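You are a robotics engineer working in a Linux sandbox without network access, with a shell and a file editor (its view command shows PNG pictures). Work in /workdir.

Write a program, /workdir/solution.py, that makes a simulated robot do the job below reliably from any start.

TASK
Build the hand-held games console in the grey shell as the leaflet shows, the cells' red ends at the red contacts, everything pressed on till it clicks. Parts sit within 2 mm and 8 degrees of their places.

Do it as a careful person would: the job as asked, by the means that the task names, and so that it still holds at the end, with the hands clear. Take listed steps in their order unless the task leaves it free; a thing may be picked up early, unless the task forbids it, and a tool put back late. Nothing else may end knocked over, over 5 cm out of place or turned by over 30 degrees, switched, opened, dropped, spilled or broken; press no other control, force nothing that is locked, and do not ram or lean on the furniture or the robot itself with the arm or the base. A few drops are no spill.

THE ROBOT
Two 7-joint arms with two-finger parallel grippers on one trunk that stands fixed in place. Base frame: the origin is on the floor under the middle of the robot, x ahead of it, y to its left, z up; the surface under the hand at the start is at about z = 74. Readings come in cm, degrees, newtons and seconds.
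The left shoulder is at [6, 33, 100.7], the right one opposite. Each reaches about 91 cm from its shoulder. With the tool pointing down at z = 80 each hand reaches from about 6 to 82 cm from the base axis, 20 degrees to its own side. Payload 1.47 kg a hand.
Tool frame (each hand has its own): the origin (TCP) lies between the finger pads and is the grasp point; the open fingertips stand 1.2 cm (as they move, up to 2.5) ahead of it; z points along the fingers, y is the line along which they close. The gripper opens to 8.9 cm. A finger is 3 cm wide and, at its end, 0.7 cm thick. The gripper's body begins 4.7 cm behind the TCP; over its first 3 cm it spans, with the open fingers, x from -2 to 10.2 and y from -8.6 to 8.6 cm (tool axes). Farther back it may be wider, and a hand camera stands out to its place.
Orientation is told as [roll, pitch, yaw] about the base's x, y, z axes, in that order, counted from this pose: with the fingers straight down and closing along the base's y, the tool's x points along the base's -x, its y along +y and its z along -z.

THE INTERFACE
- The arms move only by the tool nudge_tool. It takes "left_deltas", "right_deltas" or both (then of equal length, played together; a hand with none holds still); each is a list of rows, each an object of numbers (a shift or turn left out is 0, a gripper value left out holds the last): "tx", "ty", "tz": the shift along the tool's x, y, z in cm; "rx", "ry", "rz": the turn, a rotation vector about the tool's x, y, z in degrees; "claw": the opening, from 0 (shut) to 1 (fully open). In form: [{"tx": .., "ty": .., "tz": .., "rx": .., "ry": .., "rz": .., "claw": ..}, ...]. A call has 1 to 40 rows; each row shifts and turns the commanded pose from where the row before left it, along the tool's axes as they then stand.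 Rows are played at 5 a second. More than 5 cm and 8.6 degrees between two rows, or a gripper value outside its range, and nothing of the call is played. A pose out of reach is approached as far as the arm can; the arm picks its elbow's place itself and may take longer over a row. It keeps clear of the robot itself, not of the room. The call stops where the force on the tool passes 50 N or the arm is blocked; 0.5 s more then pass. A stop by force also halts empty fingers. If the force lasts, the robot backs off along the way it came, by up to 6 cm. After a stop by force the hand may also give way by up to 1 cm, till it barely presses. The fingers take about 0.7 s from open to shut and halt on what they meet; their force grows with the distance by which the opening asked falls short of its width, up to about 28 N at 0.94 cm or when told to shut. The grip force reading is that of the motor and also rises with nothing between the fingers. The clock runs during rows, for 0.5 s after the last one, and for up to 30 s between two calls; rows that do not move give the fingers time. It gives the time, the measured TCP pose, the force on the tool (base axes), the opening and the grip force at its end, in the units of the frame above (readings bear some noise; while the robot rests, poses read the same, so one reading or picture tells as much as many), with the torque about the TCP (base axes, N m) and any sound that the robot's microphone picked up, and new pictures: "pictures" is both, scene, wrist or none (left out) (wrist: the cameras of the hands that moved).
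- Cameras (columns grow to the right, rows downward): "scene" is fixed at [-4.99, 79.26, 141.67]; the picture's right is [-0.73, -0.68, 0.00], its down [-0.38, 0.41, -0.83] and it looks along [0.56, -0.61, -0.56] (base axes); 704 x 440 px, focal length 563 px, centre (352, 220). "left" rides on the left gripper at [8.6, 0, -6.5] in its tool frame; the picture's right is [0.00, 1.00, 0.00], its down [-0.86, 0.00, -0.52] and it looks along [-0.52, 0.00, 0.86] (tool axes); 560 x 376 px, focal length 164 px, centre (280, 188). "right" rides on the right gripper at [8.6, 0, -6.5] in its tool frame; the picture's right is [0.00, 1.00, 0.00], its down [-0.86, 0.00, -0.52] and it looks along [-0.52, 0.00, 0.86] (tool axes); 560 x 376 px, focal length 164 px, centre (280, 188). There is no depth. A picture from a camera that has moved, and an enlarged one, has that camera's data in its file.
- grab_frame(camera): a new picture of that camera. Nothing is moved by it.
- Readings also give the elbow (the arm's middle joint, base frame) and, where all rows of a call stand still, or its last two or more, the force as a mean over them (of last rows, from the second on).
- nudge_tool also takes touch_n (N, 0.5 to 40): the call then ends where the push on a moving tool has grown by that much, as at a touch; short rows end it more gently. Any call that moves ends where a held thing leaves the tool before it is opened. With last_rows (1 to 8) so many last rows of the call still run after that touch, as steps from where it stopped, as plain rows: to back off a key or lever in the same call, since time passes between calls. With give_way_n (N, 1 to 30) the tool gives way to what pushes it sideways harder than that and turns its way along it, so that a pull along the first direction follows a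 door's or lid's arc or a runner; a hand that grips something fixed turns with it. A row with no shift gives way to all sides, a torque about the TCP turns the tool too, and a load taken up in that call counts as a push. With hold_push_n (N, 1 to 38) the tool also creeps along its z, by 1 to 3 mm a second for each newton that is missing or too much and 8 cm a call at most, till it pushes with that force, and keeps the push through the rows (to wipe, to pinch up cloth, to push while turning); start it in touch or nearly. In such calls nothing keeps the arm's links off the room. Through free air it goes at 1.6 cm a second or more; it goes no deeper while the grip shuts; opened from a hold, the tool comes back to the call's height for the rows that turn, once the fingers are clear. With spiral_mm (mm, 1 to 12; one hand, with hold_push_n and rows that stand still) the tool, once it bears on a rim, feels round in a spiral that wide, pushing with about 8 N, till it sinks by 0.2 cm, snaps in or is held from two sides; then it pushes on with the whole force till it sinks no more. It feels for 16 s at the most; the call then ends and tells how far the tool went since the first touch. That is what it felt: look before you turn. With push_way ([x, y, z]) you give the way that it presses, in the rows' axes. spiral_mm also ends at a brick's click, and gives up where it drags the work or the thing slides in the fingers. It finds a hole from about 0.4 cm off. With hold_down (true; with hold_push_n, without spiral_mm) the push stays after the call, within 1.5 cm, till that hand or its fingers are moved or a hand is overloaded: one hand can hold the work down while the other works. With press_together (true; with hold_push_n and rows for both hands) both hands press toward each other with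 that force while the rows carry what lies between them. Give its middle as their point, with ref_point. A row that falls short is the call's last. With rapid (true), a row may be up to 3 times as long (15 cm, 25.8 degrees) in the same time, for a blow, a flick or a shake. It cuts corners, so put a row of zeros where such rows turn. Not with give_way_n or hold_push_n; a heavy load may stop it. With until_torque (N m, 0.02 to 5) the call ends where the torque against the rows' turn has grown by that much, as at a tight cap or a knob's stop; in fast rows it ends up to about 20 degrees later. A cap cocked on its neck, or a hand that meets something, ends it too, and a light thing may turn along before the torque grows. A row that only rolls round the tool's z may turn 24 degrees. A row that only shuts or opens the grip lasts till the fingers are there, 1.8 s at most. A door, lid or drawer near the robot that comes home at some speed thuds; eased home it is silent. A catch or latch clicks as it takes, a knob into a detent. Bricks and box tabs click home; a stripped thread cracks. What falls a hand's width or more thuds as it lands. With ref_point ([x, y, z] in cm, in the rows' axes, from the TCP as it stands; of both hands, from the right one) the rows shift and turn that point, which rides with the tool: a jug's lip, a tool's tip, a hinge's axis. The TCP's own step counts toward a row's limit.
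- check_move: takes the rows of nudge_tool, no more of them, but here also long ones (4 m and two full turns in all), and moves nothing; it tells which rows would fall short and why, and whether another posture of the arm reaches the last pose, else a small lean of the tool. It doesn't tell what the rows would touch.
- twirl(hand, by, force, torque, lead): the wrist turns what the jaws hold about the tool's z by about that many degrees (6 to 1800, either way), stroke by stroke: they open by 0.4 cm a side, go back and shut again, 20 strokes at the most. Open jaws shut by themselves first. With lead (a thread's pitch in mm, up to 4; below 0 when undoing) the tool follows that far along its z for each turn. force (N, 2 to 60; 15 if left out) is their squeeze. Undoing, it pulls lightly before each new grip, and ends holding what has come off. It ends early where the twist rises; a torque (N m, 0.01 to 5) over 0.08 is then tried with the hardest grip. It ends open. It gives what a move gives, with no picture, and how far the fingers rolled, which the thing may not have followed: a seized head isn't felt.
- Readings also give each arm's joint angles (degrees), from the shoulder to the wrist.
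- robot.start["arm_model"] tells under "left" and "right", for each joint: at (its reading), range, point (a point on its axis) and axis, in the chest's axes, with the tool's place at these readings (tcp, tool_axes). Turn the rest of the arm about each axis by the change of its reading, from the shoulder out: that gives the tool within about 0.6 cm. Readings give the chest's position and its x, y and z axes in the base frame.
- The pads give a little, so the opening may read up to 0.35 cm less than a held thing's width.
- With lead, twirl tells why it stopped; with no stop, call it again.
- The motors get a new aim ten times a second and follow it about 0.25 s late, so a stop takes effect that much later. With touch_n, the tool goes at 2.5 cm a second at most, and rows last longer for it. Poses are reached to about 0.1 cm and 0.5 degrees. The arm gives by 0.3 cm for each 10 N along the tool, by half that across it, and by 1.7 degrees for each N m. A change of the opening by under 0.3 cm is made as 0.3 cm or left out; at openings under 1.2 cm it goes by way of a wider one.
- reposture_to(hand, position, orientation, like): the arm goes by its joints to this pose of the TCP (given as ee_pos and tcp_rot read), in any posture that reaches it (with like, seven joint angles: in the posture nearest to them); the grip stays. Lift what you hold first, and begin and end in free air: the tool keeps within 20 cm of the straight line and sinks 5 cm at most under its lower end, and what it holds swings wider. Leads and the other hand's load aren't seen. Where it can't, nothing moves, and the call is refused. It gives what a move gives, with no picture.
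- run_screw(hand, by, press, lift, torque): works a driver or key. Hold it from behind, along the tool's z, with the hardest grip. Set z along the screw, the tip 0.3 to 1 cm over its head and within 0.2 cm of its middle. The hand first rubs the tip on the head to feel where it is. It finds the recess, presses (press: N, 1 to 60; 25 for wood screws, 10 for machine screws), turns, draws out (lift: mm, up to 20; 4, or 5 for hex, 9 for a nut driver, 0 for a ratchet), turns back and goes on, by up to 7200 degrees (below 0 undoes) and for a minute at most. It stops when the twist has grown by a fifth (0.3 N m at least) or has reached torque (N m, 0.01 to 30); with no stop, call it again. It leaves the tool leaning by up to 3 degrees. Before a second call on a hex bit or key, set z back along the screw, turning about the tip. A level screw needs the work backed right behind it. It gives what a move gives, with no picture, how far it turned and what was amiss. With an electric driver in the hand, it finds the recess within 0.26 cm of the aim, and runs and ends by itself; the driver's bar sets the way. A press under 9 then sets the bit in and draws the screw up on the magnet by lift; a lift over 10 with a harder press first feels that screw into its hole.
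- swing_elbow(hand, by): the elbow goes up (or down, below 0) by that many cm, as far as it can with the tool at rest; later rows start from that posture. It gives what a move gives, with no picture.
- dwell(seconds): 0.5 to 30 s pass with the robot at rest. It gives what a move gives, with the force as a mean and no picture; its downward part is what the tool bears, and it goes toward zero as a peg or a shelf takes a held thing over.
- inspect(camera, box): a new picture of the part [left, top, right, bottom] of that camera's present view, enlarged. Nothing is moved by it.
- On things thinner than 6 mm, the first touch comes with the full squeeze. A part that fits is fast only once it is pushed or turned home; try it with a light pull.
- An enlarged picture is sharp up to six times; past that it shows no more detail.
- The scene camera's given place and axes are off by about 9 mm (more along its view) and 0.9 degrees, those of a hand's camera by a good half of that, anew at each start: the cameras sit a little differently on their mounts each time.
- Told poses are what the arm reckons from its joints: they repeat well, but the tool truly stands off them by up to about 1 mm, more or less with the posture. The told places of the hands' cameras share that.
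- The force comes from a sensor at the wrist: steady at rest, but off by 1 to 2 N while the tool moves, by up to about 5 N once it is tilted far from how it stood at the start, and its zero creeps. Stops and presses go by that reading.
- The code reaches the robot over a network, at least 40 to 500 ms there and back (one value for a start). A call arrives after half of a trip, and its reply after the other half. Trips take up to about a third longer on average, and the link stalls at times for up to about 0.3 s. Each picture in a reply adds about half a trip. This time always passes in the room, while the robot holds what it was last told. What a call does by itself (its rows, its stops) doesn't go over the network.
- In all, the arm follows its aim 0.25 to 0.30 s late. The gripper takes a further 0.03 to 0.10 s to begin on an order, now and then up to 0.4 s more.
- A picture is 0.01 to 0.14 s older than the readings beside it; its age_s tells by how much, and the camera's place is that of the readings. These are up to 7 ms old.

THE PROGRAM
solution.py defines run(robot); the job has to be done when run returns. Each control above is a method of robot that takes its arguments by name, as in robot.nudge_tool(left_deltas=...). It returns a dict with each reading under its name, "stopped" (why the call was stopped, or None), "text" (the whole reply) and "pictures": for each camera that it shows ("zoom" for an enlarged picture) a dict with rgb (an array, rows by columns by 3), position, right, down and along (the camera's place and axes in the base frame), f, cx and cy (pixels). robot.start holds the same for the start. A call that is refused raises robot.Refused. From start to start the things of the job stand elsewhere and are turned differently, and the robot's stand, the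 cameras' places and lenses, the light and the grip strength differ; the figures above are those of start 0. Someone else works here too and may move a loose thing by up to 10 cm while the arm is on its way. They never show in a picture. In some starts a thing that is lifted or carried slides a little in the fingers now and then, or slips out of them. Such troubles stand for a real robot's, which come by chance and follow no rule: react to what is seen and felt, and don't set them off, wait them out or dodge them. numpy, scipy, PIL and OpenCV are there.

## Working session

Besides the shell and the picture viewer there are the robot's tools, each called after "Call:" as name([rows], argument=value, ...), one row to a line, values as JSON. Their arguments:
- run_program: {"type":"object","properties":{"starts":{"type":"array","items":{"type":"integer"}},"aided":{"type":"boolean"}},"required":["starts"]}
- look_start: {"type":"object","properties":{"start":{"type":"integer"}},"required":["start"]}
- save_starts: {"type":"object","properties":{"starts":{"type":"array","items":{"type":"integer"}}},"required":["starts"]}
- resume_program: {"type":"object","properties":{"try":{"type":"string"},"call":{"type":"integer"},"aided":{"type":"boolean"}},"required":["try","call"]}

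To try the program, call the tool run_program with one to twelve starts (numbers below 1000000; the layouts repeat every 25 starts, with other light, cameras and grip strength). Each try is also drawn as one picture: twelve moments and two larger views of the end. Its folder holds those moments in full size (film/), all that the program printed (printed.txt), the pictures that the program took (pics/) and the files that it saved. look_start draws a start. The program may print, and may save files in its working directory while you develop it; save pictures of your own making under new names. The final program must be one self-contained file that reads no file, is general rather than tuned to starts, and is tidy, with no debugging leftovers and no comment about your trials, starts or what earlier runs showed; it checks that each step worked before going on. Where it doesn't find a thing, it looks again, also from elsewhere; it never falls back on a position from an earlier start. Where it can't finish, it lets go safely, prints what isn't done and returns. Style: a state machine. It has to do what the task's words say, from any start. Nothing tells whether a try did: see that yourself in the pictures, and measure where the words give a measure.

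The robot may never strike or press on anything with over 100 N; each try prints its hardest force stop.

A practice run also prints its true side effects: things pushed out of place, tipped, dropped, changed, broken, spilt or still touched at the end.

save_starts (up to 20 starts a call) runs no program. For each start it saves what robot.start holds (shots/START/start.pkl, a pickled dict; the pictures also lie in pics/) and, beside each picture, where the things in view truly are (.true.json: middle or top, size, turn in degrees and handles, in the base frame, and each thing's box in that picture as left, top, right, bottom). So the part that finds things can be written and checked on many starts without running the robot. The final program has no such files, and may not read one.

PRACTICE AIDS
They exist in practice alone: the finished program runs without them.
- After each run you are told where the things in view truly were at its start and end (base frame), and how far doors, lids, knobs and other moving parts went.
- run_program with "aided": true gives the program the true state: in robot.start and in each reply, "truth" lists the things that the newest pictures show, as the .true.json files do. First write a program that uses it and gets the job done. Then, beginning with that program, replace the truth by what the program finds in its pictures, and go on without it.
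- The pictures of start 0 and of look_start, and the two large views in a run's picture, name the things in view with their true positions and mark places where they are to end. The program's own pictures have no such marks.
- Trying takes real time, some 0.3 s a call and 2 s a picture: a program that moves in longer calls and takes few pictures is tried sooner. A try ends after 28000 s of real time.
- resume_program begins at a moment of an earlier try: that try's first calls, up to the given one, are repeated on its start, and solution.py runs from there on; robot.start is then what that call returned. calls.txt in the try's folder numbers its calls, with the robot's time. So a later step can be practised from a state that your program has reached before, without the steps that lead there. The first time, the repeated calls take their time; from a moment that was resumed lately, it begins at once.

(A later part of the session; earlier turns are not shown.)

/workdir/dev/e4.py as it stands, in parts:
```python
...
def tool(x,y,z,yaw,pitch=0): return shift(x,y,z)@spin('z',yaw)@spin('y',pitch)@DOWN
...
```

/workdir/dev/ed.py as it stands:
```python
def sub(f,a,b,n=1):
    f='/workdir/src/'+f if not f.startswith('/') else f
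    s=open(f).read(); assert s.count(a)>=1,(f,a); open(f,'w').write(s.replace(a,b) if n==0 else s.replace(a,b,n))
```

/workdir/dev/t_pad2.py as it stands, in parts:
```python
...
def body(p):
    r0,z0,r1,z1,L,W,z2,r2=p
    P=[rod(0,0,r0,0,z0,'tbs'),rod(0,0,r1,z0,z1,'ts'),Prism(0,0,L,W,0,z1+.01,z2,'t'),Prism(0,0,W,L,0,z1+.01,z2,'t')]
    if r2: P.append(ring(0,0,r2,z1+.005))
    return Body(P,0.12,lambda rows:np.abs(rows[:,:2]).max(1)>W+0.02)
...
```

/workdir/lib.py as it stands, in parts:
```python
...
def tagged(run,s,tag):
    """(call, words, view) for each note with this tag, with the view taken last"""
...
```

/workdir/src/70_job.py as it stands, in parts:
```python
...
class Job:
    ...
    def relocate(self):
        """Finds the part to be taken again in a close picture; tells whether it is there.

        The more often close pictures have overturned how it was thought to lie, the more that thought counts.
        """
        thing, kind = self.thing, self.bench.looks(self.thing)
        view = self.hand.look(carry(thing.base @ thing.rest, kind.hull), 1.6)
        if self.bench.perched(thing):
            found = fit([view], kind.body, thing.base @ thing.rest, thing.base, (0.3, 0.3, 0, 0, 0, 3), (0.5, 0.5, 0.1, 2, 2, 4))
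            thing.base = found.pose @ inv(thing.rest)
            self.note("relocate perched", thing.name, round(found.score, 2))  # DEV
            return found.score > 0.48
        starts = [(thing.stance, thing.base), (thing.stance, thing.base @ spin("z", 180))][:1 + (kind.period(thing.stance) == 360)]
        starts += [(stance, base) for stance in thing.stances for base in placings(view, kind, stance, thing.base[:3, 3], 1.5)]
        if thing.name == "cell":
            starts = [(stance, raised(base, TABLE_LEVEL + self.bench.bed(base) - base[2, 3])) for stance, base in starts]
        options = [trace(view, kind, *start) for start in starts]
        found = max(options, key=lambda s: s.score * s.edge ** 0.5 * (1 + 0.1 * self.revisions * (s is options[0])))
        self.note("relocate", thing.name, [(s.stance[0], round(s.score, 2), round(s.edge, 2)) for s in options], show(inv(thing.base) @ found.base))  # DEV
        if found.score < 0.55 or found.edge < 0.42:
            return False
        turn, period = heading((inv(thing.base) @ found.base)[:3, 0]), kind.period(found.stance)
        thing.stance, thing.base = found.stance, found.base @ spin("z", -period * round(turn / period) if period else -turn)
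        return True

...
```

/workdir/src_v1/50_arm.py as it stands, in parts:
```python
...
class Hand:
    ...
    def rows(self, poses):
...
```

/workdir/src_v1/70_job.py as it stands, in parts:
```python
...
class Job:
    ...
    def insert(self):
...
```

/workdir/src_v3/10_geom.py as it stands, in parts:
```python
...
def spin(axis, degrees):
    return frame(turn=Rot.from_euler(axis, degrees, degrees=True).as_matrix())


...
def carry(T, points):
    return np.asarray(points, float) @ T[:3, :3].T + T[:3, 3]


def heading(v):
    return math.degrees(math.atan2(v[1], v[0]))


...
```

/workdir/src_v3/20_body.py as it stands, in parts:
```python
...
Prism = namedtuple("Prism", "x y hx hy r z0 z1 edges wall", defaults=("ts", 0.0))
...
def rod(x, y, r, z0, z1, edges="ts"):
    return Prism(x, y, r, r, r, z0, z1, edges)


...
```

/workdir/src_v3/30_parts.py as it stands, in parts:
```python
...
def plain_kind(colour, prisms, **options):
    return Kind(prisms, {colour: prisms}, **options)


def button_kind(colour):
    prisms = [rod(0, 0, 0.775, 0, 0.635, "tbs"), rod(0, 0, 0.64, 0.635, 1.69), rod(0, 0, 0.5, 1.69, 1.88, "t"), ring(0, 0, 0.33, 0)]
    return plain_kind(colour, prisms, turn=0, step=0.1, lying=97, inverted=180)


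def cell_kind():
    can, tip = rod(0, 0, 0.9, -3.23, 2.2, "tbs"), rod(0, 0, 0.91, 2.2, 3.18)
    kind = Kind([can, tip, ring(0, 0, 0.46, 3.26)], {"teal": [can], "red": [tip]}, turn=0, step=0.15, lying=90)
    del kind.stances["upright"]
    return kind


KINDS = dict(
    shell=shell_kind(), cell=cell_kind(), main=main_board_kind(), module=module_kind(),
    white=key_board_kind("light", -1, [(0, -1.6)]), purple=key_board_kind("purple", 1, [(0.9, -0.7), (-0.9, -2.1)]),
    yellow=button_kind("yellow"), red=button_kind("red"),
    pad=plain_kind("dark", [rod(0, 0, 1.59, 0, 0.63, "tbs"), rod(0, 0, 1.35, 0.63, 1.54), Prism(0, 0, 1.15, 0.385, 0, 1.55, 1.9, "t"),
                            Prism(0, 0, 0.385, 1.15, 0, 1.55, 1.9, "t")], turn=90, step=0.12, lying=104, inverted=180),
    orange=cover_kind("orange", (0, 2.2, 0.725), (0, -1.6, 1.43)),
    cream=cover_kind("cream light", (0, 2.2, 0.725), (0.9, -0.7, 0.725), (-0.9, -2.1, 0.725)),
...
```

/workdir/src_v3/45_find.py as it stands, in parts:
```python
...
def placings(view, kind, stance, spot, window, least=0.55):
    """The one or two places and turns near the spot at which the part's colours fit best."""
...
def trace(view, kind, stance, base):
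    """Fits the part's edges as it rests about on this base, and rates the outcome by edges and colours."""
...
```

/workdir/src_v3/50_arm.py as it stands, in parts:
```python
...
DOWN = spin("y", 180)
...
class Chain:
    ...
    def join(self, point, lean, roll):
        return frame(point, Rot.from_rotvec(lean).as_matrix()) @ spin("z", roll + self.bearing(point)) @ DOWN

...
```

View /workdir/v/pad.png

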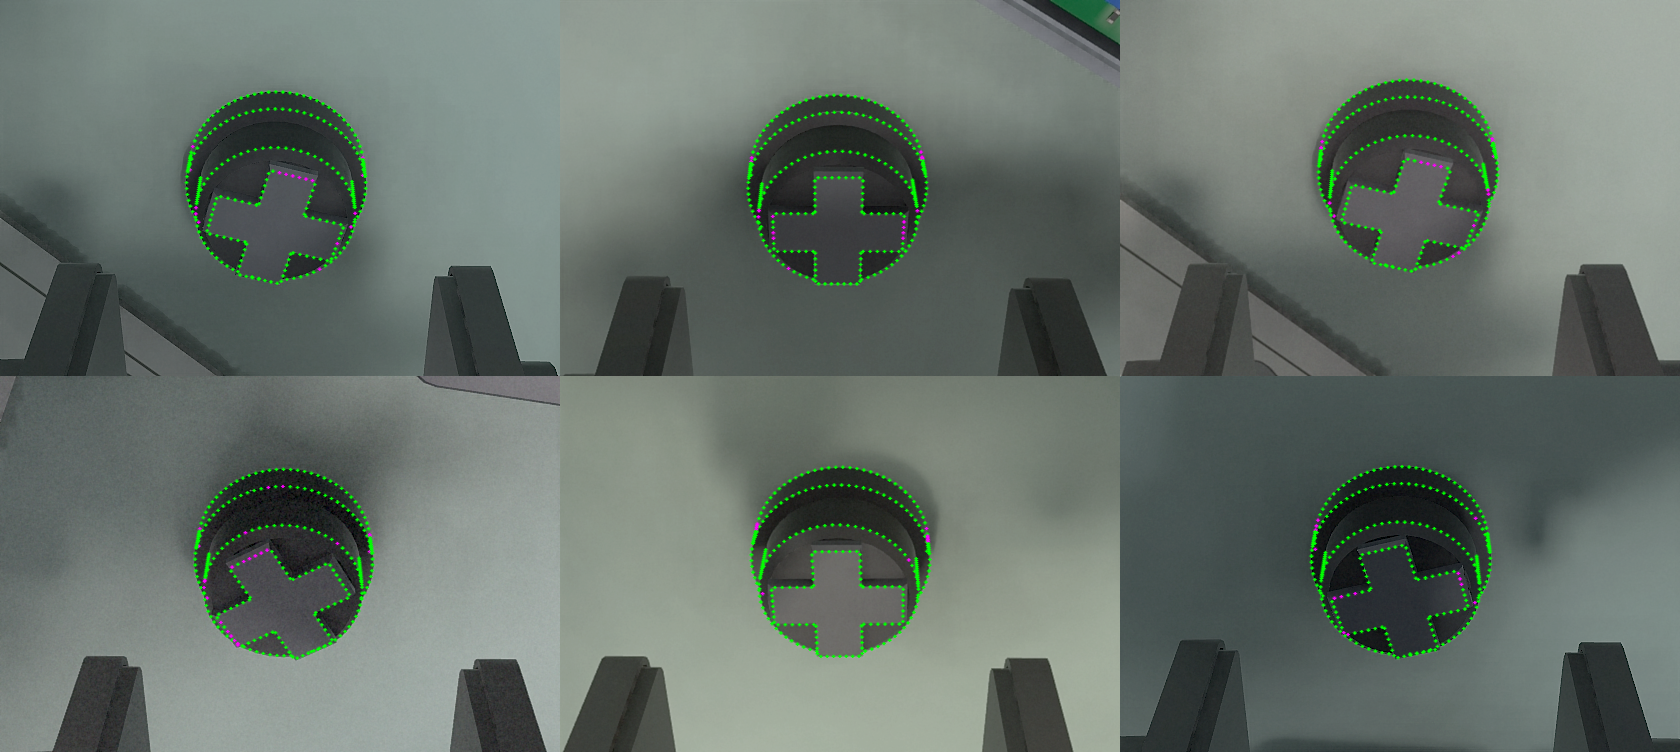

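```bash
cd /workdir && cat dev/ed.py && python - <<'E'
import sys; sys.path.insert(0,'dev')
from ed import sub
sub('src/30_parts.py','''def cell_kind():''','''def pad_kind():
    arms = [Prism(0, 0, hx, hy, 0, 1.55, 1.9, "t") for hx, hy in ((1.08, 0.385), (0.385, 1.08))]
    kind = plain_kind("dark", [rod(0, 0, 1.59, 0, 0.64, "tbs"), rod(0, 0, 1.35, 0.64, 1.54), *arms], turn=90, step=0.12, lying=104, inverted=180)
    kind.body.keep = lambda rows: np.abs(rows[:, :2]).max(1) > 0.4
    return kind


def cell_kind():''')
sub('src/30_parts.py','''    yellow=button_kind("yellow"), red=button_kind("red"),
    pad=plain_kind("dark", [rod(0, 0, 1.59, 0, 0.63, "tbs"), rod(0, 0, 1.35, 0.63, 1.54), Prism(0, 0, 1.15, 0.385, 0, 1.55, 1.9, "t"),
                            Prism(0, 0, 0.385, 1.15, 0, 1.55, 1.9, "t")], turn=90, step=0.12, lying=104, inverted=180),
''','''    yellow=button_kind("yellow"), red=button_kind("red"), pad=pad_kind(),
''')
sub('src/70_job.py','''        if thing.name == "cell":
            starts = [(stance, raised''','''        if thing.name == "pad":     # its turn shows in the edges of its cross alone
            starts += [(stance, base @ spin("z", turn)) for stance, base in starts if stance == "upright" for turn in range(10, 90, 10)]
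        if thing.name == "cell":
            starts = [(stance, raised''')
sub('src/70_job.py','''[(s.stance[0], round(s.score, 2), round(s.edge, 2)) for s in options], show''','''[(s.stance[0], round(s.score, 2), round(s.edge, 2)) for s in options[:4] + [found]], show''')
E
cat > dev/t_pad3.py <<'E'
import sys; sys.path.insert(0,'/workdir')
from lib import *
kind=KINDS['pad']
for run,s in [(21,16),(19,60),(21,17),(20,12),(19,56)]:
    R=[x for x in tagged(run,s,'relocate') if x[1][0]=='pad']
    for n,w,v in R:
        spot=carry(v.tool,[0,0,0]); spot[2]=74
        t=time.time()
        B=placings(v,kind,'upright',spot,1.5)
        S=[trace(v,kind,'upright',b@spin('z',t)) for b in B for t in range(0,90,10)]
        best=max(S,key=lambda s:s.score*s.edge**.5)
        print(run,s,n,' '.join('%.2f'%(s.score*s.edge**.5) for s in S[:9]),'turn to tool %.1f'%((heading((inv(v.tool@DOWN)@best.base)[:3,0])+45)%90-45),'%.1fs'%(time.time()-t))
E
python dev/t_pad3.py; cat dev/bias.py | head -40
```

```text
def sub(f,a,b,n=1):
    f='/workdir/src/'+f if not f.startswith('/') else f
    s=open(f).read(); assert s.count(a)>=1,(f,a); open(f,'w').write(s.replace(a,b) if n==0 else s.replace(a,b,n))
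21 16 272 0.58 0.57 0.57 0.57 0.57 0.61 0.61 0.57 0.57 turn to tool 41.9 0.7s
21 16 276 0.56 0.56 0.55 0.57 0.56 0.62 0.62 0.55 0.56 turn to tool -41.5 0.7s
21 16 292 0.57 0.57 0.56 0.57 0.57 0.63 0.63 0.63 0.56 turn to tool -41.2 0.8s
21 16 308 0.56 0.56 0.55 0.56 0.56 0.62 0.62 0.56 0.56 turn to tool -40.2 0.7s
21 16 378 0.67 0.76 0.77 0.77 0.67 0.67 0.67 0.66 0.67 turn to tool -40.1 0.8s
21 16 382 0.59 0.58 0.59 0.59 0.59 0.68 0.68 0.68 0.59 turn to tool 0.2 0.4s
19 60 293 0.60 0.60 0.58 0.58 0.60 0.65 0.65 0.59 0.59 turn to tool -30.9 0.3s
19 60 311 0.65 0.58 0.56 0.56 0.56 0.57 0.57 0.65 0.65 turn to tool -15.4 0.6s
21 17 253 0.73 0.62 0.62 0.62 0.62 0.61 0.63 0.61 0.73 turn to tool 0.1 0.6s
20 12 253 0.66 0.75 0.75 0.66 0.65 0.64 0.64 0.64 0.64 turn to tool 29.5 0.3s
19 56 287 0.74 0.64 0.63 0.62 0.62 0.62 0.63 0.64 0.74 turn to tool -0.3 0.3s
import sys; sys.path.insert(0,'/workdir')
from lib import *
import collections
R=collections.defaultdict(list)
for d in sorted(sum([glob.glob('runs/%03d_*'%int(a)) for a in sys.argv[1:]],[])):
    try: S=pickle.load(open(d+'/states.pkl','rb'))
    except: continue
    L=pickle.load(open(d+'/log.pkl','rb')); L=[x for x in L if x[0]!='view']
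    n=0; title=''; n0=None
    for l in open(d+'/calls.log'):
        w=l.split()
        if l[0]=='#' and '+' not in w[0]: n=int(w[0][1:])
        if l.startswith('   > choose at'): st=S[int(w[3])]
        if l.startswith('   > ====='): title=' '.join(w[2:4]); side=w[-2]
        if l.startswith('   > touch'): n0=n; sp=False; e0=np.array([float(x) for x in l[l.index('[')+1:l.index('|')].split()])
        if l.startswith('   > spiral'): sp=True
        if l.startswith('   > push 2 ') and 'cell' not in title:
            e=np.array([float(x) for x in l[l.index('[')+1:l.index('|')].split()])
            a,b=toolpose(L[n0-1][2],side),toolpose(L[n][2],side); dv=b[:3,3]-a[:3,3]; sh=st['things'][0][1]
            R[title].append([*(dv@a[:3,:3])[:2],*(dv@sh[:3,:3])[:2],e[2],sp])
np.set_printoptions(precision=2)
for k,v in R.items():
    v=np.array(v); print('%-16s'%k,len(v),'tool',v[:,:2].mean(0),'sd',v[:,:2].std(0),'shell',v[:,2:4].mean(0),'z %.2f'%v[:,4].mean(),'spirals',int(v[:,5].sum()))Traceback (most recent call last):
  File "<stdin>", line 3, in <module>
  File "/workdir/dev/ed.py", line 3, in sub
    s=open(f).read(); assert s.count(a)>=1,(f,a); open(f,'w').write(s.replace(a,b) if n==0 else s.replace(a,b,n))
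      ~~~~^^^
FileNotFoundError: [Errno 2] No such file or directory: '/workdir/src/src/30_parts.py'
```

```bash
cd /workdir && python - <<'E'
import sys; sys.path.insert(0,'dev')
from ed import sub
sub('30_parts.py','''def cell_kind():''','''def pad_kind():
    arms = [Prism(0, 0, hx, hy, 0, 1.55, 1.9, "t") for hx, hy in ((1.08, 0.385), (0.385, 1.08))]
    kind = plain_kind("dark", [rod(0, 0, 1.59, 0, 0.64, "tbs"), rod(0, 0, 1.35, 0.64, 1.54), *arms], turn=90, step=0.12, lying=104, inverted=180)
    kind.body.keep = lambda rows: np.abs(rows[:, :2]).max(1) > 0.4
    return kind


def cell_kind():''')
sub('30_parts.py','''    yellow=button_kind("yellow"), red=button_kind("red"),
    pad=plain_kind("dark", [rod(0, 0, 1.59, 0, 0.63, "tbs"), rod(0, 0, 1.35, 0.63, 1.54), Prism(0, 0, 1.15, 0.385, 0, 1.55, 1.9, "t"),
                            Prism(0, 0, 0.385, 1.15, 0, 1.55, 1.9, "t")], turn=90, step=0.12, lying=104, inverted=180),
''','''    yellow=button_kind("yellow"), red=button_kind("red"), pad=pad_kind(),
''')
sub('70_job.py','''        if thing.name == "cell":
            starts = [(stance, raised''','''        if thing.name == "pad":     # its turn shows in the edges of its cross alone
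            starts += [(stance, base @ spin("z", turn)) for stance, base in starts if stance == "upright" for turn in range(10, 90, 10)]
        if thing.name == "cell":
            starts = [(stance, raised''')
sub('70_job.py','''[(s.stance[0], round(s.score, 2), round(s.edge, 2)) for s in options], show''','''[(s.stance[0], round(s.score, 2), round(s.edge, 2)) for s in options[:4] + [found]], show''')
E
python dev/t_pad3.py; ./mk.sh dev/full.py; cat res.py | head -50; cat tl.sh ins.py
```

```text
21 16 272 0.61 0.60 0.60 0.60 0.60 0.61 0.61 0.69 0.69 turn to tool 42.0 0.4s
21 16 276 0.60 0.60 0.69 0.69 0.60 0.59 0.59 0.59 0.60 turn to tool -41.5 0.8s
21 16 292 0.61 0.71 0.71 0.71 0.60 0.60 0.60 0.61 0.60 turn to tool -41.2 0.4s
21 16 308 0.68 0.60 0.60 0.60 0.59 0.59 0.59 0.68 0.68 turn to tool -40.2 0.4s
21 16 378 0.72 0.82 0.82 0.81 0.72 0.71 0.70 0.70 0.72 turn to tool -40.1 0.7s
21 16 382 0.63 0.64 0.73 0.73 0.73 0.63 0.63 0.64 0.64 turn to tool 0.3 0.7s
19 60 293 0.63 0.62 0.64 0.64 0.64 0.72 0.72 0.65 0.63 turn to tool -30.9 0.4s
19 60 311 0.69 0.69 0.69 0.61 0.61 0.61 0.62 0.62 0.61 turn to tool -15.2 0.7s
21 17 253 0.67 0.68 0.67 0.68 0.68 0.67 0.78 0.78 0.67 turn to tool 0.0 0.4s
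20 12 253 0.79 0.70 0.69 0.70 0.69 0.69 0.70 0.70 0.79 turn to tool 29.5 0.4s
19 56 287 0.70 0.69 0.84 0.84 0.69 0.69 0.69 0.69 0.70 turn to tool -0.3 0.8s
# res.py RUN : outcome of each start from the logged truth, and the unusual events
import sys,glob,re,collections
run=int(sys.argv[1])
for d in sorted(glob.glob('/workdir/runs/%03d_start*'%run),key=lambda d:int(d.split('start')[1])):
    t=open(d+'/calls.log').read()
    ev=collections.Counter(re.findall(r'> (DROPPED|MISHAP|GRASP FAILED|BACK OFF|PUT ASIDE|UNSEATED|MAKE ROOM|NOT AT GOAL|spiral|probe|search level)',t))
    ev['REFUSED']=t.count('REFUSED'); ev['thud']=t.count('thud')
    hard=re.findall(r'hardest press[^:]*: (\d+)',t)
    print(d.split('start')[1],open(d+'/printed.txt').read().strip()[-60:],'snaps',t.count('snap'),'plans',t.count('====='),{k:v for k,v in ev.items() if v},hard[-1:] )
#!/bin/bash
# tl.sh RUN START : notes only
f=$(ls -d runs/$(printf %03d $1)_start$2)/calls.log
grep -E "^   >|heard" $f | grep -vE "> (held|shell|push|low|touch|choose|set down|after) " | sed -n '/=====/,$p' | sed -e 's/np.float64//g' -e 's/^#\([0-9]*\) .*heard:\([^|]*\) rt.*/#\1 \2/' | cut -c1-${3:-170}
import sys,re,glob
L=open(glob.glob('runs/%03d_start%s/calls.log'%(int(sys.argv[1]),sys.argv[2]))[0]).read().split('\n'); o=''
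for i,l in enumerate(L):
    w=l.split()
    if not w: continue
    if w[0]=='>':
        k=w[1]
        if k=='=====': print(o); o=L[i-2].split()[0]+' '+' '.join(w[2:])+':'
        elif k in('touch','low','spiral','probe'): o+=' %s %s'%(k,l[l.index('[')+1:l.index('|')].strip().replace(' ',','))
        elif k=='push': o+=' %sN(%s) %s'%(w[2],re.search(r'F\[.*, (.*?)\]',L[i-1])[1],l[l.index('[')+1:l.index('|')].split()[2])+(' '+L[i-1].split('heard:')[1].split(' rt')[0].split('|')[0].upper() if 'heard' in L[i-1] else '')
        elif k=='after': o+=' after %s %s'%(w[2],l[l.index('[')+1:l.index('|')].strip().replace(' ',','))
        elif k in('MISHAP','NOT','search','tip'): o+=' <'+l[5:110]+'>'
    elif 'heard' in l and 'hold_push' not in l: o+=' {%s %s}'%(w[0],l.split('heard:')[1].split(' rt')[0])
print(o)
```

Call:
run_program(starts=[41,37,38,39,42,50,52,53])

```text
start 41: the program ran to its end; ended at 685 s after 413 calls; force stops 0; side effects: none; picture: runs/022_start41/film.png
truly, at the start (base frame, cm): grey console shell middle [66.4, 11.6, 75.4], turned -93.0 degrees; green main board middle [76.7, 23.4, 74.4], turned 92.0 degrees; white key board middle [70.6, 39.4, 75.3], turned -55.0 degrees; purple key board middle [87.6, -18.1, 75.3], turned 42.0 degrees; teal lithium cell middle [60.9, 48.2, 74.9], turned -96.0 degrees; teal lithium cell middle [55.7, 28.7, 75.3], turned -86.0 degrees; blue computer module middle [70.0, -23.1, 74.7], turned 64.0 degrees; black direction pad middle [48.7, 19.1, 74.9], turned -57.0 degrees; red button middle [54.8, 10.5, 74.7], turned 20.0 degrees; yellow button middle [47.9, 12.7, 74.7], turned -75.0 degrees; orange grip cover middle [37.7, 22.6, 75.0], turned -161.0 degrees; cream grip cover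 middle [60.3, -22.9, 75.0], turned -153.0 degrees; black screen cover middle [67.9, -8.2, 75.0], turned 2.0 degrees; grey thumb cap middle [52.4, -7.3, 74.8], turned 107.0 degrees; grey thumb cap middle [35.8, -6.9, 74.8], turned -2.0 degrees; cream cell rest middle [55.5, 30.8, 74.5], turned -86.0 degrees
truly, at the end (base frame, cm): grey console shell middle [47.3, 3.1, 75.4], turned -11.0 degrees; green main board middle [47.7, 4.8, 76.7], turned -11.0 degrees; white key board middle [39.0, 4.6, 77.6], turned -10.0 degrees; purple key board middle [55.6, 1.5, 77.6], turned -11.0 degrees; teal lithium cell middle [55.7, 1.5, 75.2], turned -11.0 degrees; teal lithium cell middle [39.0, 4.6, 75.2], turned -11.0 degrees; blue computer module middle [47.7, 4.8, 77.2], turned -11.0 degrees; black direction pad middle [38.7, 3.0, 77.7], turned -100.0 degrees; red button middle [56.4, 0.6, 77.7], turned -87.0 degrees; yellow button middle [54.3, -0.4, 77.7], turned -116.0 degrees; orange grip cover middle [38.9, 4.6, 77.3], turned -11.0 degrees; cream grip cover middle [55.7, 1.5, 77.3], turned -11.0 degrees; black screen cover middle [47.6, 4.8, 77.3], turned -10.0 degrees; grey thumb cap middle [56.0, 3.7, 79.1], turned 126.0 degrees; grey thumb cap middle [39.4, 6.8, 79.1], turned 3.0 degrees; cream cell rest middle [55.5, 30.8, 74.5], turned -86.0 degrees
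The console is built.

start 37: the program ran to its end; ended at 678 s after 435 calls; force stops 0; side effects: none; picture: runs/022_start37/film.png
truly, at the start (base frame, cm): grey console shell middle [61.8, 8.0, 75.4], turned -90.0 degrees; green main board middle [71.6, 22.3, 74.4], turned 100.0 degrees; white key board middle [57.5, 26.9, 75.3], turned 92.0 degrees; purple key board middle [30.1, -6.4, 75.3], turned 142.0 degrees; teal lithium cell middle [61.8, 42.2, 74.9], turned 73.0 degrees; teal lithium cell middle [47.8, 48.1, 74.9], turned -160.0 degrees; blue computer module middle [54.1, -17.8, 74.7], turned -52.0 degrees; black direction pad middle [74.3, 11.9, 74.9], turned -124.0 degrees; red button middle [58.9, -11.0, 74.7], turned 149.0 degrees; yellow button middle [50.7, 2.7, 74.7], turned 0.0 degrees; orange grip cover middle [48.5, 17.3, 75.0], turned 57.0 degrees; cream grip cover middle [67.9, -26.4, 75.0], turned 172.0 degrees; black screen cover middle [73.4, 1.5, 75.0], turned 108.0 degrees; grey thumb cap middle [65.5, 29.5, 74.8], turned 32.0 degrees; grey thumb cap middle [41.3, 0.5, 74.8], turned 53.0 degrees; cream cell rest middle [53.8, 37.0, 74.5], turned -90.0 degrees
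truly, at the end (base frame, cm): grey console shell middle [37.4, 7.1, 75.4], turned 1.0 degrees; green main board middle [37.3, 8.8, 76.7], turned 1.0 degrees; white key board middle [28.9, 7.0, 77.6], turned 1.0 degrees; purple key board middle [45.8, 7.2, 77.6], turned 1.0 degrees; teal lithium cell middle [28.9, 6.9, 75.2], turned 0.0 degrees; teal lithium cell middle [45.9, 7.2, 75.2], turned 2.0 degrees; blue computer module middle [37.3, 8.8, 77.2], turned 1.0 degrees; black direction pad middle [28.9, 5.4, 77.7], turned 180.0 degrees; red button middle [46.7, 6.5, 77.7], turned 80.0 degrees; yellow button middle [45.0, 5.1, 77.7], turned 132.0 degrees; orange grip cover middle [28.9, 6.9, 77.3], turned 1.0 degrees; cream grip cover middle [45.9, 7.2, 77.3], turned 1.0 degrees; black screen cover middle [37.3, 8.8, 77.3], turned 1.0 degrees; grey thumb cap middle [28.9, 9.2, 79.1], turned -13.0 degrees; grey thumb cap middle [45.8, 9.4, 79.1], turned 99.0 degrees; cream cell rest middle [53.8, 37.0, 74.5], turned -90.0 degrees
The console is built.

start 38: the program ran to its end; ended at 862 s after 485 calls; force stops 0; side effects: none; picture: runs/022_start38/film.png
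truly, at the start (base frame, cm): grey console shell middle [61.1, 7.7, 75.4], turned 0.0 degrees; green main board middle [62.9, 20.6, 74.4], turned -89.0 degrees; white key board middle [52.3, 20.5, 75.3], turned 87.0 degrees; purple key board middle [53.7, -30.4, 75.3], turned -77.0 degrees; teal lithium cell middle [53.3, 31.8, 75.3], turned -82.0 degrees; teal lithium cell middle [30.2, 25.1, 74.9], turned 90.0 degrees; blue computer module middle [43.9, 24.6, 74.7], turned 161.0 degrees; black direction pad middle [63.8, 35.1, 74.9], turned -45.0 degrees; red button middle [62.1, -33.9, 74.7], turned -90.0 degrees; yellow button middle [51.1, -6.1, 74.7], turned -158.0 degrees; orange grip cover middle [84.3, 44.7, 75.0], turned 114.0 degrees; cream grip cover middle [72.8, -17.3, 75.0], turned -99.0 degrees; black screen cover middle [70.7, -5.7, 75.0], turned -101.0 degrees; grey thumb cap middle [57.8, -3.2, 74.8], turned 91.0 degrees; grey thumb cap middle [59.0, -8.3, 74.8], turned 168.0 degrees; cream cell rest middle [53.7, 29.6, 74.5], turned -82.0 degrees
truly, at the end (base frame, cm): grey console shell middle [43.3, 4.0, 75.4], turned 7.0 degrees; green main board middle [43.1, 5.7, 76.7], turned 7.0 degrees; white key board middle [34.8, 3.0, 77.6], turned 7.0 degrees; purple key board middle [51.7, 5.0, 77.6], turned 7.0 degrees; teal lithium cell middle [51.7, 5.0, 75.2], turned 7.0 degrees; teal lithium cell middle [34.9, 3.0, 75.2], turned 7.0 degrees; blue computer module middle [43.1, 5.7, 77.2], turned 7.0 degrees; black direction pad middle [35.0, 1.4, 77.7], turned -82.0 degrees; red button middle [52.7, 4.4, 77.7], turned -84.0 degrees; yellow button middle [51.1, 2.8, 77.7], turned 52.0 degrees; orange grip cover middle [34.9, 3.0, 77.3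], turned 7.0 degrees; cream grip cover middle [51.7, 5.0, 77.3], turned 7.0 degrees; black screen cover middle [43.1, 5.7, 77.3], turned 7.0 degrees; grey thumb cap middle [51.4, 7.2, 79.1], turned 97.0 degrees; grey thumb cap middle [34.6, 5.1, 79.1], turned -169.0 degrees; cream cell rest middle [53.7, 29.6, 74.5], turned -82.0 degrees
The console is built.

start 39: the program ran to its end; ended at 614 s after 374 calls; force stops 0; side effects: none; picture: runs/022_start39/film.png
truly, at the start (base frame, cm): grey console shell middle [61.8, 12.6, 75.4], turned -92.0 degrees; green main board middle [51.8, 21.0, 74.4], turned -85.0 degrees; white key board middle [40.5, 22.9, 75.3], turned -116.0 degrees; purple key board middle [72.3, -19.6, 75.3], turned 66.0 degrees; teal lithium cell middle [42.0, 42.6, 74.9], turned 62.0 degrees; teal lithium cell middle [51.9, 37.0, 75.3], turned -106.0 degrees; blue computer module middle [51.5, 9.5, 74.7], turned -137.0 degrees; black direction pad middle [72.4, 24.8, 74.9], turned -135.0 degrees; red button middle [52.9, 0.9, 74.7], turned -15.0 degrees; yellow button middle [45.8, 11.0, 74.7], turned -66.0 degrees; orange grip cover middle [72.4, 54.8, 75.0], turned 107.0 degrees; cream grip cover middle [45.1, -8.7, 75.0], turned -95.0 degrees; black screen cover middle [67.5, -7.0, 75.0], turned 55.0 degrees; grey thumb cap middle [52.5, 31.1, 74.8], turned 28.0 degrees; grey thumb cap middle [71.2, 7.1, 74.8], turned 43.0 degrees; cream cell rest middle [52.5, 39.1, 74.5], turned -106.0 degrees
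truly, at the end (base frame, cm): grey console shell middle [34.2, 5.2, 75.4], turned -100.0 degrees; green main board middle [35.8, 5.0, 76.7], turned -100.0 degrees; white key board middle [35.6, 13.6, 77.6], turned -100.0 degrees; purple key board middle [32.7, -3.1, 77.6], turned -100.0 degrees; teal lithium cell middle [32.7, -3.2, 75.2], turned -99.0 degrees; teal lithium cell middle [35.6, 13.6, 75.2], turned -100.0 degrees; blue computer module middle [35.8, 5.0, 77.2], turned -100.0 degrees; black direction pad middle [34.0, 13.8, 77.7], turned 170.0 degrees; red button middle [31.8, -3.9, 77.7], turned 4.0 degrees; yellow button middle [30.8, -1.9, 77.7], turned -122.0 degrees; orange grip cover middle [35.6, 13.6, 77.3], turned -100.0 degrees; cream grip cover middle [32.7, -3.2, 77.3], turned -100.0 degrees; black screen cover middle [35.8, 4.9, 77.3], turned 80.0 degrees; grey thumb cap middle [37.8, 13.2, 79.1], turned -57.0 degrees; grey thumb cap middle [34.8, -3.5, 79.1], turned 18.0 degrees; cream cell rest middle [52.5, 39.2, 74.5], turned -106.0 degrees
The console is built.

start 42: the program ran to its end; ended at 808 s after 433 calls; force stops 0; side effects: none; picture: runs/022_start42/film.png
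truly, at the start (base frame, cm): grey console shell middle [74.7, 11.9, 75.4], turned 166.0 degrees; green main board middle [73.8, 33.4, 74.4], turned -74.0 degrees; white key board middle [61.3, 27.9, 75.3], turned 78.0 degrees; purple key board middle [71.4, -19.5, 75.3], turned -143.0 degrees; teal lithium cell middle [53.7, 45.0, 74.9], turned -141.0 degrees; teal lithium cell middle [73.6, 44.0, 74.9], turned 29.0 degrees; blue computer module middle [54.0, -3.8, 74.7], turned -63.0 degrees; black direction pad middle [63.2, 49.9, 74.9], turned 176.0 degrees; red button middle [63.6, -19.4, 74.7], turned 129.0 degrees; yellow button middle [63.7, 1.3, 74.7], turned -23.0 degrees; orange grip cover middle [84.4, 42.9, 75.0], turned 14.0 degrees; cream grip cover middle [75.7, -29.8, 75.0], turned -112.0 degrees; black screen cover middle [74.0, -4.1, 75.0], turned -166.0 degrees; grey thumb cap middle [48.7, 22.1, 74.8], turned -42.0 degrees; grey thumb cap middle [51.7, 5.3, 74.8], turned -164.0 degrees; cream cell rest middle [63.8, 37.0, 74.5], turned -90.0 degrees
truly, at the end (base frame, cm): grey console shell middle [42.8, 4.4, 75.4], turned 89.0 degrees; green main board middle [41.1, 4.4, 76.7], turned 89.0 degrees; white key board middle [42.7, -4.1, 77.6], turned 89.0 degrees; purple key board middle [42.9, 12.9, 77.6], turned 89.0 degrees; teal lithium cell middle [42.7, -4.1, 75.2], turned 89.0 degrees; teal lithium cell middle [42.9, 12.9, 75.2], turned 89.0 degrees; blue computer module middle [41.1, 4.4, 77.2], turned 89.0 degrees; black direction pad middle [44.3, -4.1, 77.7], turned 89.0 degrees; red button middle [43.6, 13.8, 77.7], turned -17.0 degrees; yellow button middle [45.0, 12.0, 77.7], turned -29.0 degrees; orange grip cover middle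 [42.7, -4.1, 77.3], turned 89.0 degrees; cream grip cover middle [42.9, 12.9, 77.3], turned 89.0 degrees; black screen cover middle [41.1, 4.4, 77.3], turned 89.0 degrees; grey thumb cap middle [40.7, 12.9, 79.1], turned -57.0 degrees; grey thumb cap middle [40.5, -4.1, 79.1], turned -165.0 degrees; cream cell rest middle [63.8, 37.0, 74.5], turned -90.0 degrees
The console is built.

start 50: the program ran to its end; ended at 786 s after 501 calls; force stops 0; side effects: none; picture: runs/022_start50/film.png
truly, at the start (base frame, cm): grey console shell middle [62.2, 6.1, 75.4], turned -177.0 degrees; green main board middle [67.1, 35.7, 74.4], turned 126.0 degrees; white key board middle [55.3, 18.8, 75.3], turned 46.0 degrees; purple key board middle [41.7, -28.9, 75.3], turned 150.0 degrees; teal lithium cell middle [38.3, 40.5, 74.9], turned -76.0 degrees; teal lithium cell middle [38.5, 33.7, 74.9], turned 102.0 degrees; blue computer module middle [61.0, -20.4, 74.7], turned -119.0 degrees; black direction pad middle [66.6, 48.5, 74.9], turned -106.0 degrees; red button middle [46.5, -9.5, 74.7], turned 127.0 degrees; yellow button middle [58.5, -28.2, 74.7], turned -147.0 degrees; orange grip cover middle [51.8, 52.1, 75.0], turned 19.0 degrees; cream grip cover middle [69.3, -33.7, 75.0], turned 134.0 degrees; black screen cover middle [71.8, -12.1, 75.0], turned -124.0 degrees; grey thumb cap middle [36.0, 3.3, 74.8], turned -1.0 degrees; grey thumb cap middle [43.2, 7.2, 74.8], turned -162.0 degrees
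truly, at the end (base frame, cm): grey console shell middle [51.9, -1.0, 75.4], turned 179.0 degrees; green main board middle [51.9, -2.7, 76.7], turned 179.0 degrees; white key board middle [60.4, -1.2, 77.6], turned 179.0 degrees; purple key board middle [43.4, -0.7, 77.6], turned 179.0 degrees; teal lithium cell middle [60.4, -1.1, 75.2], turned 179.0 degrees; teal lithium cell middle [43.4, -0.8, 75.2], turned 178.0 degrees; blue computer module middle [51.9, -2.7, 77.2], turned 179.0 degrees; black direction pad middle [60.4, 0.4, 77.7], turned 180.0 degrees; red button middle [42.5, 0.0, 77.7], turned -23.0 degrees; yellow button middle [44.4, 1.3, 77.7], turned -151.0 degrees; orange grip cover middle [60.4, -1.1, 77.3], turned 179.0 degrees; cream grip cover middle [43.4, -0.8, 77.3], turned 179.0 degrees; black screen cover middle [51.9, -2.7, 77.3], turned 179.0 degrees; grey thumb cap middle [60.3, -3.4, 79.1], turned -63.0 degrees; grey thumb cap middle [43.4, -2.9, 79.1], turned -149.0 degrees; cream cell rest middle [53.8, 37.0, 74.5], turned -90.0 degrees
The console is built.

start 52: the program ran to its end; ended at 682 s after 449 calls; force stops 0; side effects: none; picture: runs/022_start52/film.png
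truly, at the start (base frame, cm): grey console shell middle [69.1, 6.9, 75.4], turned 162.0 degrees; green main board middle [67.7, 22.8, 74.4], turned -43.0 degrees; white key board middle [47.7, 17.5, 75.3], turned -135.0 degrees; purple key board middle [51.5, -0.6, 75.3], turned -6.0 degrees; teal lithium cell middle [66.1, 40.9, 74.9], turned -179.0 degrees; teal lithium cell middle [57.1, 29.3, 75.3], turned -88.0 degrees; blue computer module middle [80.7, -25.2, 74.7], turned 148.0 degrees; black direction pad middle [74.7, 34.5, 74.9], turned 141.0 degrees; red button middle [47.1, -8.5, 74.7], turned 172.0 degrees; yellow button middle [44.6, -19.7, 74.7], turned -92.0 degrees; orange grip cover middle [82.8, 33.9, 75.0], turned 179.0 degrees; cream grip cover middle [65.9, -24.1, 75.0], turned 48.0 degrees; black screen cover middle [65.0, -10.0, 75.0], turned 105.0 degrees; grey thumb cap middle [48.8, 33.1, 74.8], turned 166.0 degrees; grey thumb cap middle [56.2, -12.7, 74.8], turned -104.0 degrees; cream cell rest middle [57.0, 31.5, 74.5], turned -88.0 degrees
truly, at the end (base frame, cm): grey console shell middle [40.0, 1.2, 75.4], turned 79.0 degrees; green main board middle [38.4, 1.5, 76.7], turned 79.0 degrees; white key board middle [38.4, -7.2, 77.6], turned 79.0 degrees; purple key board middle [41.5, 9.5, 77.6], turned 79.0 degrees; teal lithium cell middle [38.4, -7.2, 75.2], turned 79.0 degrees; teal lithium cell middle [41.6, 9.5, 75.2], turned 80.0 degrees; blue computer module middle [38.4, 1.5, 77.2], turned 79.0 degrees; black direction pad middle [40.0, -7.4, 77.7], turned 79.0 degrees; red button middle [42.4, 10.3, 77.7], turned 53.0 degrees; yellow button middle [43.4, 8.2, 77.7], turned -45.0 degrees; orange grip cover middle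 [38.4, -7.2, 77.3], turned 79.0 degrees; cream grip cover middle [41.6, 9.5, 77.3], turned 80.0 degrees; black screen cover middle [38.3, 1.5, 77.3], turned 79.0 degrees; grey thumb cap middle [39.4, 9.9, 79.1], turned 126.0 degrees; grey thumb cap middle [36.3, -6.7, 79.1], turned -85.0 degrees; cream cell rest middle [57.0, 31.5, 74.5], turned -88.0 degrees
The console is built.

start 53: the program ran to its end; ended at 723 s after 460 calls; force stops 0; side effects: none; picture: runs/022_start53/film.png
truly, at the start (base frame, cm): grey console shell middle [65.4, 12.3, 75.4], turned -1.0 degrees; green main board middle [67.9, 54.5, 74.4], turned -85.0 degrees; white key board middle [75.2, 26.4, 75.3], turned -159.0 degrees; purple key board middle [45.1, 4.1, 75.3], turned -20.0 degrees; teal lithium cell middle [56.1, 56.6, 74.9], turned -109.0 degrees; teal lithium cell middle [41.6, 35.2, 74.9], turned -170.0 degrees; blue computer module middle [73.8, -26.8, 74.7], turned 175.0 degrees; black direction pad middle [75.4, 44.1, 74.9], turned -49.0 degrees; red button middle [48.9, -14.8, 74.7], turned -4.0 degrees; yellow button middle [80.2, -0.6, 74.7], turned 34.0 degrees; orange grip cover middle [47.9, 23.6, 75.0], turned -162.0 degrees; cream grip cover middle [56.3, -15.9, 75.0], turned -174.0 degrees; black screen cover middle [56.9, -2.8, 75.0], turned -108.0 degrees; grey thumb cap middle [84.6, 42.2, 74.8], turned -147.0 degrees; grey thumb cap middle [78.1, -16.2, 74.8], turned 140.0 degrees; cream cell rest middle [58.8, 42.0, 74.5], turned -90.0 degrees
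truly, at the end (base frame, cm): grey console shell middle [34.9, 4.0, 75.4], turned -89.0 degrees; green main board middle [36.6, 4.0, 76.7], turned -89.0 degrees; white key board middle [34.8, 12.5, 77.6], turned -89.0 degrees; purple key board middle [35.0, -4.5, 77.6], turned -89.0 degrees; teal lithium cell middle [34.7, 12.4, 75.2], turned -89.0 degrees; teal lithium cell middle [35.0, -4.5, 75.2], turned -89.0 degrees; blue computer module middle [36.6, 4.0, 77.2], turned -89.0 degrees; black direction pad middle [33.2, 12.4, 77.7], turned -88.0 degrees; red button middle [34.3, -5.4, 77.7], turned 124.0 degrees; yellow button middle [32.9, -3.7, 77.7], turned 96.0 degrees; orange grip cover middle [34.7, 12.5, 77.3], turned -88.0 degrees; cream grip cover middle [35.0, -4.5, 77.3], turned -89.0 degrees; black screen cover middle [36.6, 4.0, 77.3], turned -89.0 degrees; grey thumb cap middle [37.0, 12.5, 79.1], turned 95.0 degrees; grey thumb cap middle [37.2, -4.5, 79.1], turned 96.0 degrees; cream cell rest middle [58.8, 42.0, 74.5], turned -90.0 degrees
The console is built.
```

```bash
cd /workdir && python res.py 22 && for s in 41 37 38 39 42 50 52 53; do python ins.py 22 $s | grep -E "pad|probe|spiral|thud" | cut -c1-260 | sed "s/^/$s /"; done
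```

```text
37 The console is built. snaps 11 plans 19 {'probe': 11} []
38 The console is built. snaps 11 plans 21 {'probe': 17, 'DROPPED': 1, 'search level': 1, 'spiral': 2, 'BACK OFF': 2, 'PUT ASIDE': 1} []
39 The console is built. snaps 11 plans 18 {} []
41 The console is built. snaps 11 plans 19 {'probe': 6} []
42 The console is built. snaps 11 plans 21 {'search level': 2, 'probe': 4} []
50 The console is built. snaps 11 plans 22 {'probe': 15, 'spiral': 2, 'BACK OFF': 2, 'PUT ASIDE': 3, 'DROPPED': 1, 'search level': 1} []
52 The console is built. snaps 11 plans 22 {'PUT ASIDE': 1, 'probe': 2, 'search level': 1} []
53 The console is built. snaps 11 plans 23 {'search level': 1, 'PUT ASIDE': 2, 'probe': 2} []
41 #273 direction pad seat left 0.8: touch -0.09,-0.07,0.56 6N(5.2) 0.52 probe -0.05,-0.24,0.61 6N(5.8) 0.61 probe -0.19,0.07,0.60 6N(5.6) 0.62 probe 0.10,0.11,0.60 6N(5.7) 0.56 probe -0.16,-0.14,0.61 6N(5.8) 0.61 probe 0.11,-0.09,0.52 6N(5.2) 0.54 probe -0.00,0.
37 #127 white key board seat left 0.7: touch -0.07,-0.07,0.45 6N(5.6) 0.39 probe -0.05,-0.13,0.47 6N(6.3) 0.43 probe -0.11,0.05,0.45 6N(5.5) 0.36 probe 0.12,0.05,0.41 6N(5.6) 0.34 probe -0.17,-0.13,0.36 6N(5.6) 0.31 probe 0.11,-0.05,0.83 6N(5.7) 0.75 probe -0.10,
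37 #265 direction pad stage left 0.9:
37 #280 direction pad seat left 0.7: touch -0.04,-0.04,0.59 6N(4.9) 0.51 probe -0.02,-0.16,0.61 6N(6.8) 0.61 probe -0.18,-0.01,0.61 6N(4.2) 0.60 probe 0.09,0.06,0.55 6N(4.0) 0.53 probe -0.12,-0.13,0.62 6N(4.3) 0.61 probe 0.13,-0.05,0.50 6N(7.2) 0.12 14N(13.9) 0.1
38 > computer module seat left 1.5: touch -0.04,-0.05,0.30 6N(3.8) 0.28 probe -0.18,0.06,0.28 6N(5.9) 0.28 probe -0.07,0.19,0.46 6N(6.0) 0.28 {#129  snap | stopped in row 4 (left hand): the force on the tool changed by as much as was asked; the commanded pose now
38 #267 direction pad seat left 0.7: touch 0.03,-0.04,0.58 6N(5.8) 0.59 probe -0.04,-0.17,0.59 6N(4.1) 0.58 probe -0.16,0.01,0.59 6N(6.0) 0.58 probe 0.10,0.09,0.57 6N(5.9) 0.54 probe -0.10,-0.10,0.60 6N(5.8) 0.57 probe 0.12,-0.03,0.54 6N(6.0) 0.52 probe -0.02,0.1
38 #335 direction pad seat right 0.6:
38 > direction pad seat right 0.6: touch -0.05,-0.00,0.50 6N(5.5) 0.52 probe -0.05,0.16,0.57 6N(5.6) 0.55 probe 0.01,-0.06,0.48 6N(6.1) 0.09 14N(14.1) 0.07 24N(23.4) -0.07  SNAP 2N(2.5) -0.03
39 #246 direction pad seat left 0.5:
39 > direction pad seat left 0.5: touch 0.03,-0.13,0.12 6N(7.8) 0.10 14N(14.2) 0.08 24N(25.6) -0.01  SNAP 2N(2.6) -0.01
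42 #255 direction pad seat left 1.0: touch 0.08,0.05,0.52 6N(6.0) 0.52 probe 0.17,-0.03,0.56 6N(6.8) 0.50 probe -0.07,-0.16,0.60 6N(5.2) 0.60 probe -0.03,0.11,0.61 6N(5.4) 0.60 probe 0.14,-0.12,0.44 6N(5.1) 0.12 14N(14.1) 0.10 24N(23.6) 0.00  SNAP 2N(3.1) 0.02
50 > computer module seat right 0.7: touch 0.04,-0.07,0.38 6N(6.5) 0.34 probe -0.17,0.01,0.39 6N(4.8) 0.34 probe 0.03,0.17,0.37 6N(5.5) 0.32 probe 0.13,-0.04,0.38 6N(6.3) 0.34 probe -0.15,0.11,0.39 6N(6.5) 0.32 probe -0.07,-0.14,0.40 6N(6.4) 0.31 probe 0.11,-0.05
50 #176 computer module seat right 3.5: touch -0.05,-0.05,0.52 6N(6.2) 0.50 probe -0.08,0.04,0.53 6N(6.5) 0.52 probe 0.03,0.14,0.48 6N(6.2) 0.13 14N(14.1) 0.09 24N(23.2) 0.02  SNAP 2N(2.4) 0.02
50 #340 direction pad seat left 0.9: touch -0.01,-0.05,0.55 6N(7.2) 0.53 probe 0.09,-0.17,0.56 6N(4.3) 0.13 14N(14.0) 0.12 24N(23.0) 0.01  SNAP 2N(2.5) 0.03
52 #289 direction pad seat left 1.3: touch 0.04,0.01,0.59 6N(5.1) 0.58 probe 0.17,0.01,0.59 6N(5.5) 0.59 probe -0.10,-0.07,0.44 6N(6.7) 0.12 14N(15.0) 0.08 24N(24.5) -0.02  SNAP 2N(2.8) 0.02
53 #282 direction pad seat left 1.1: touch 0.05,-0.04,0.60 6N(6.2) 0.60 probe 0.14,0.07,0.65 6N(4.4) 0.63 probe -0.07,-0.09,0.54 6N(1.9) 0.16 14N(14.4) 0.13 24N(24.4) 0.05  SNAP 2N(2.3) 0.03
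```

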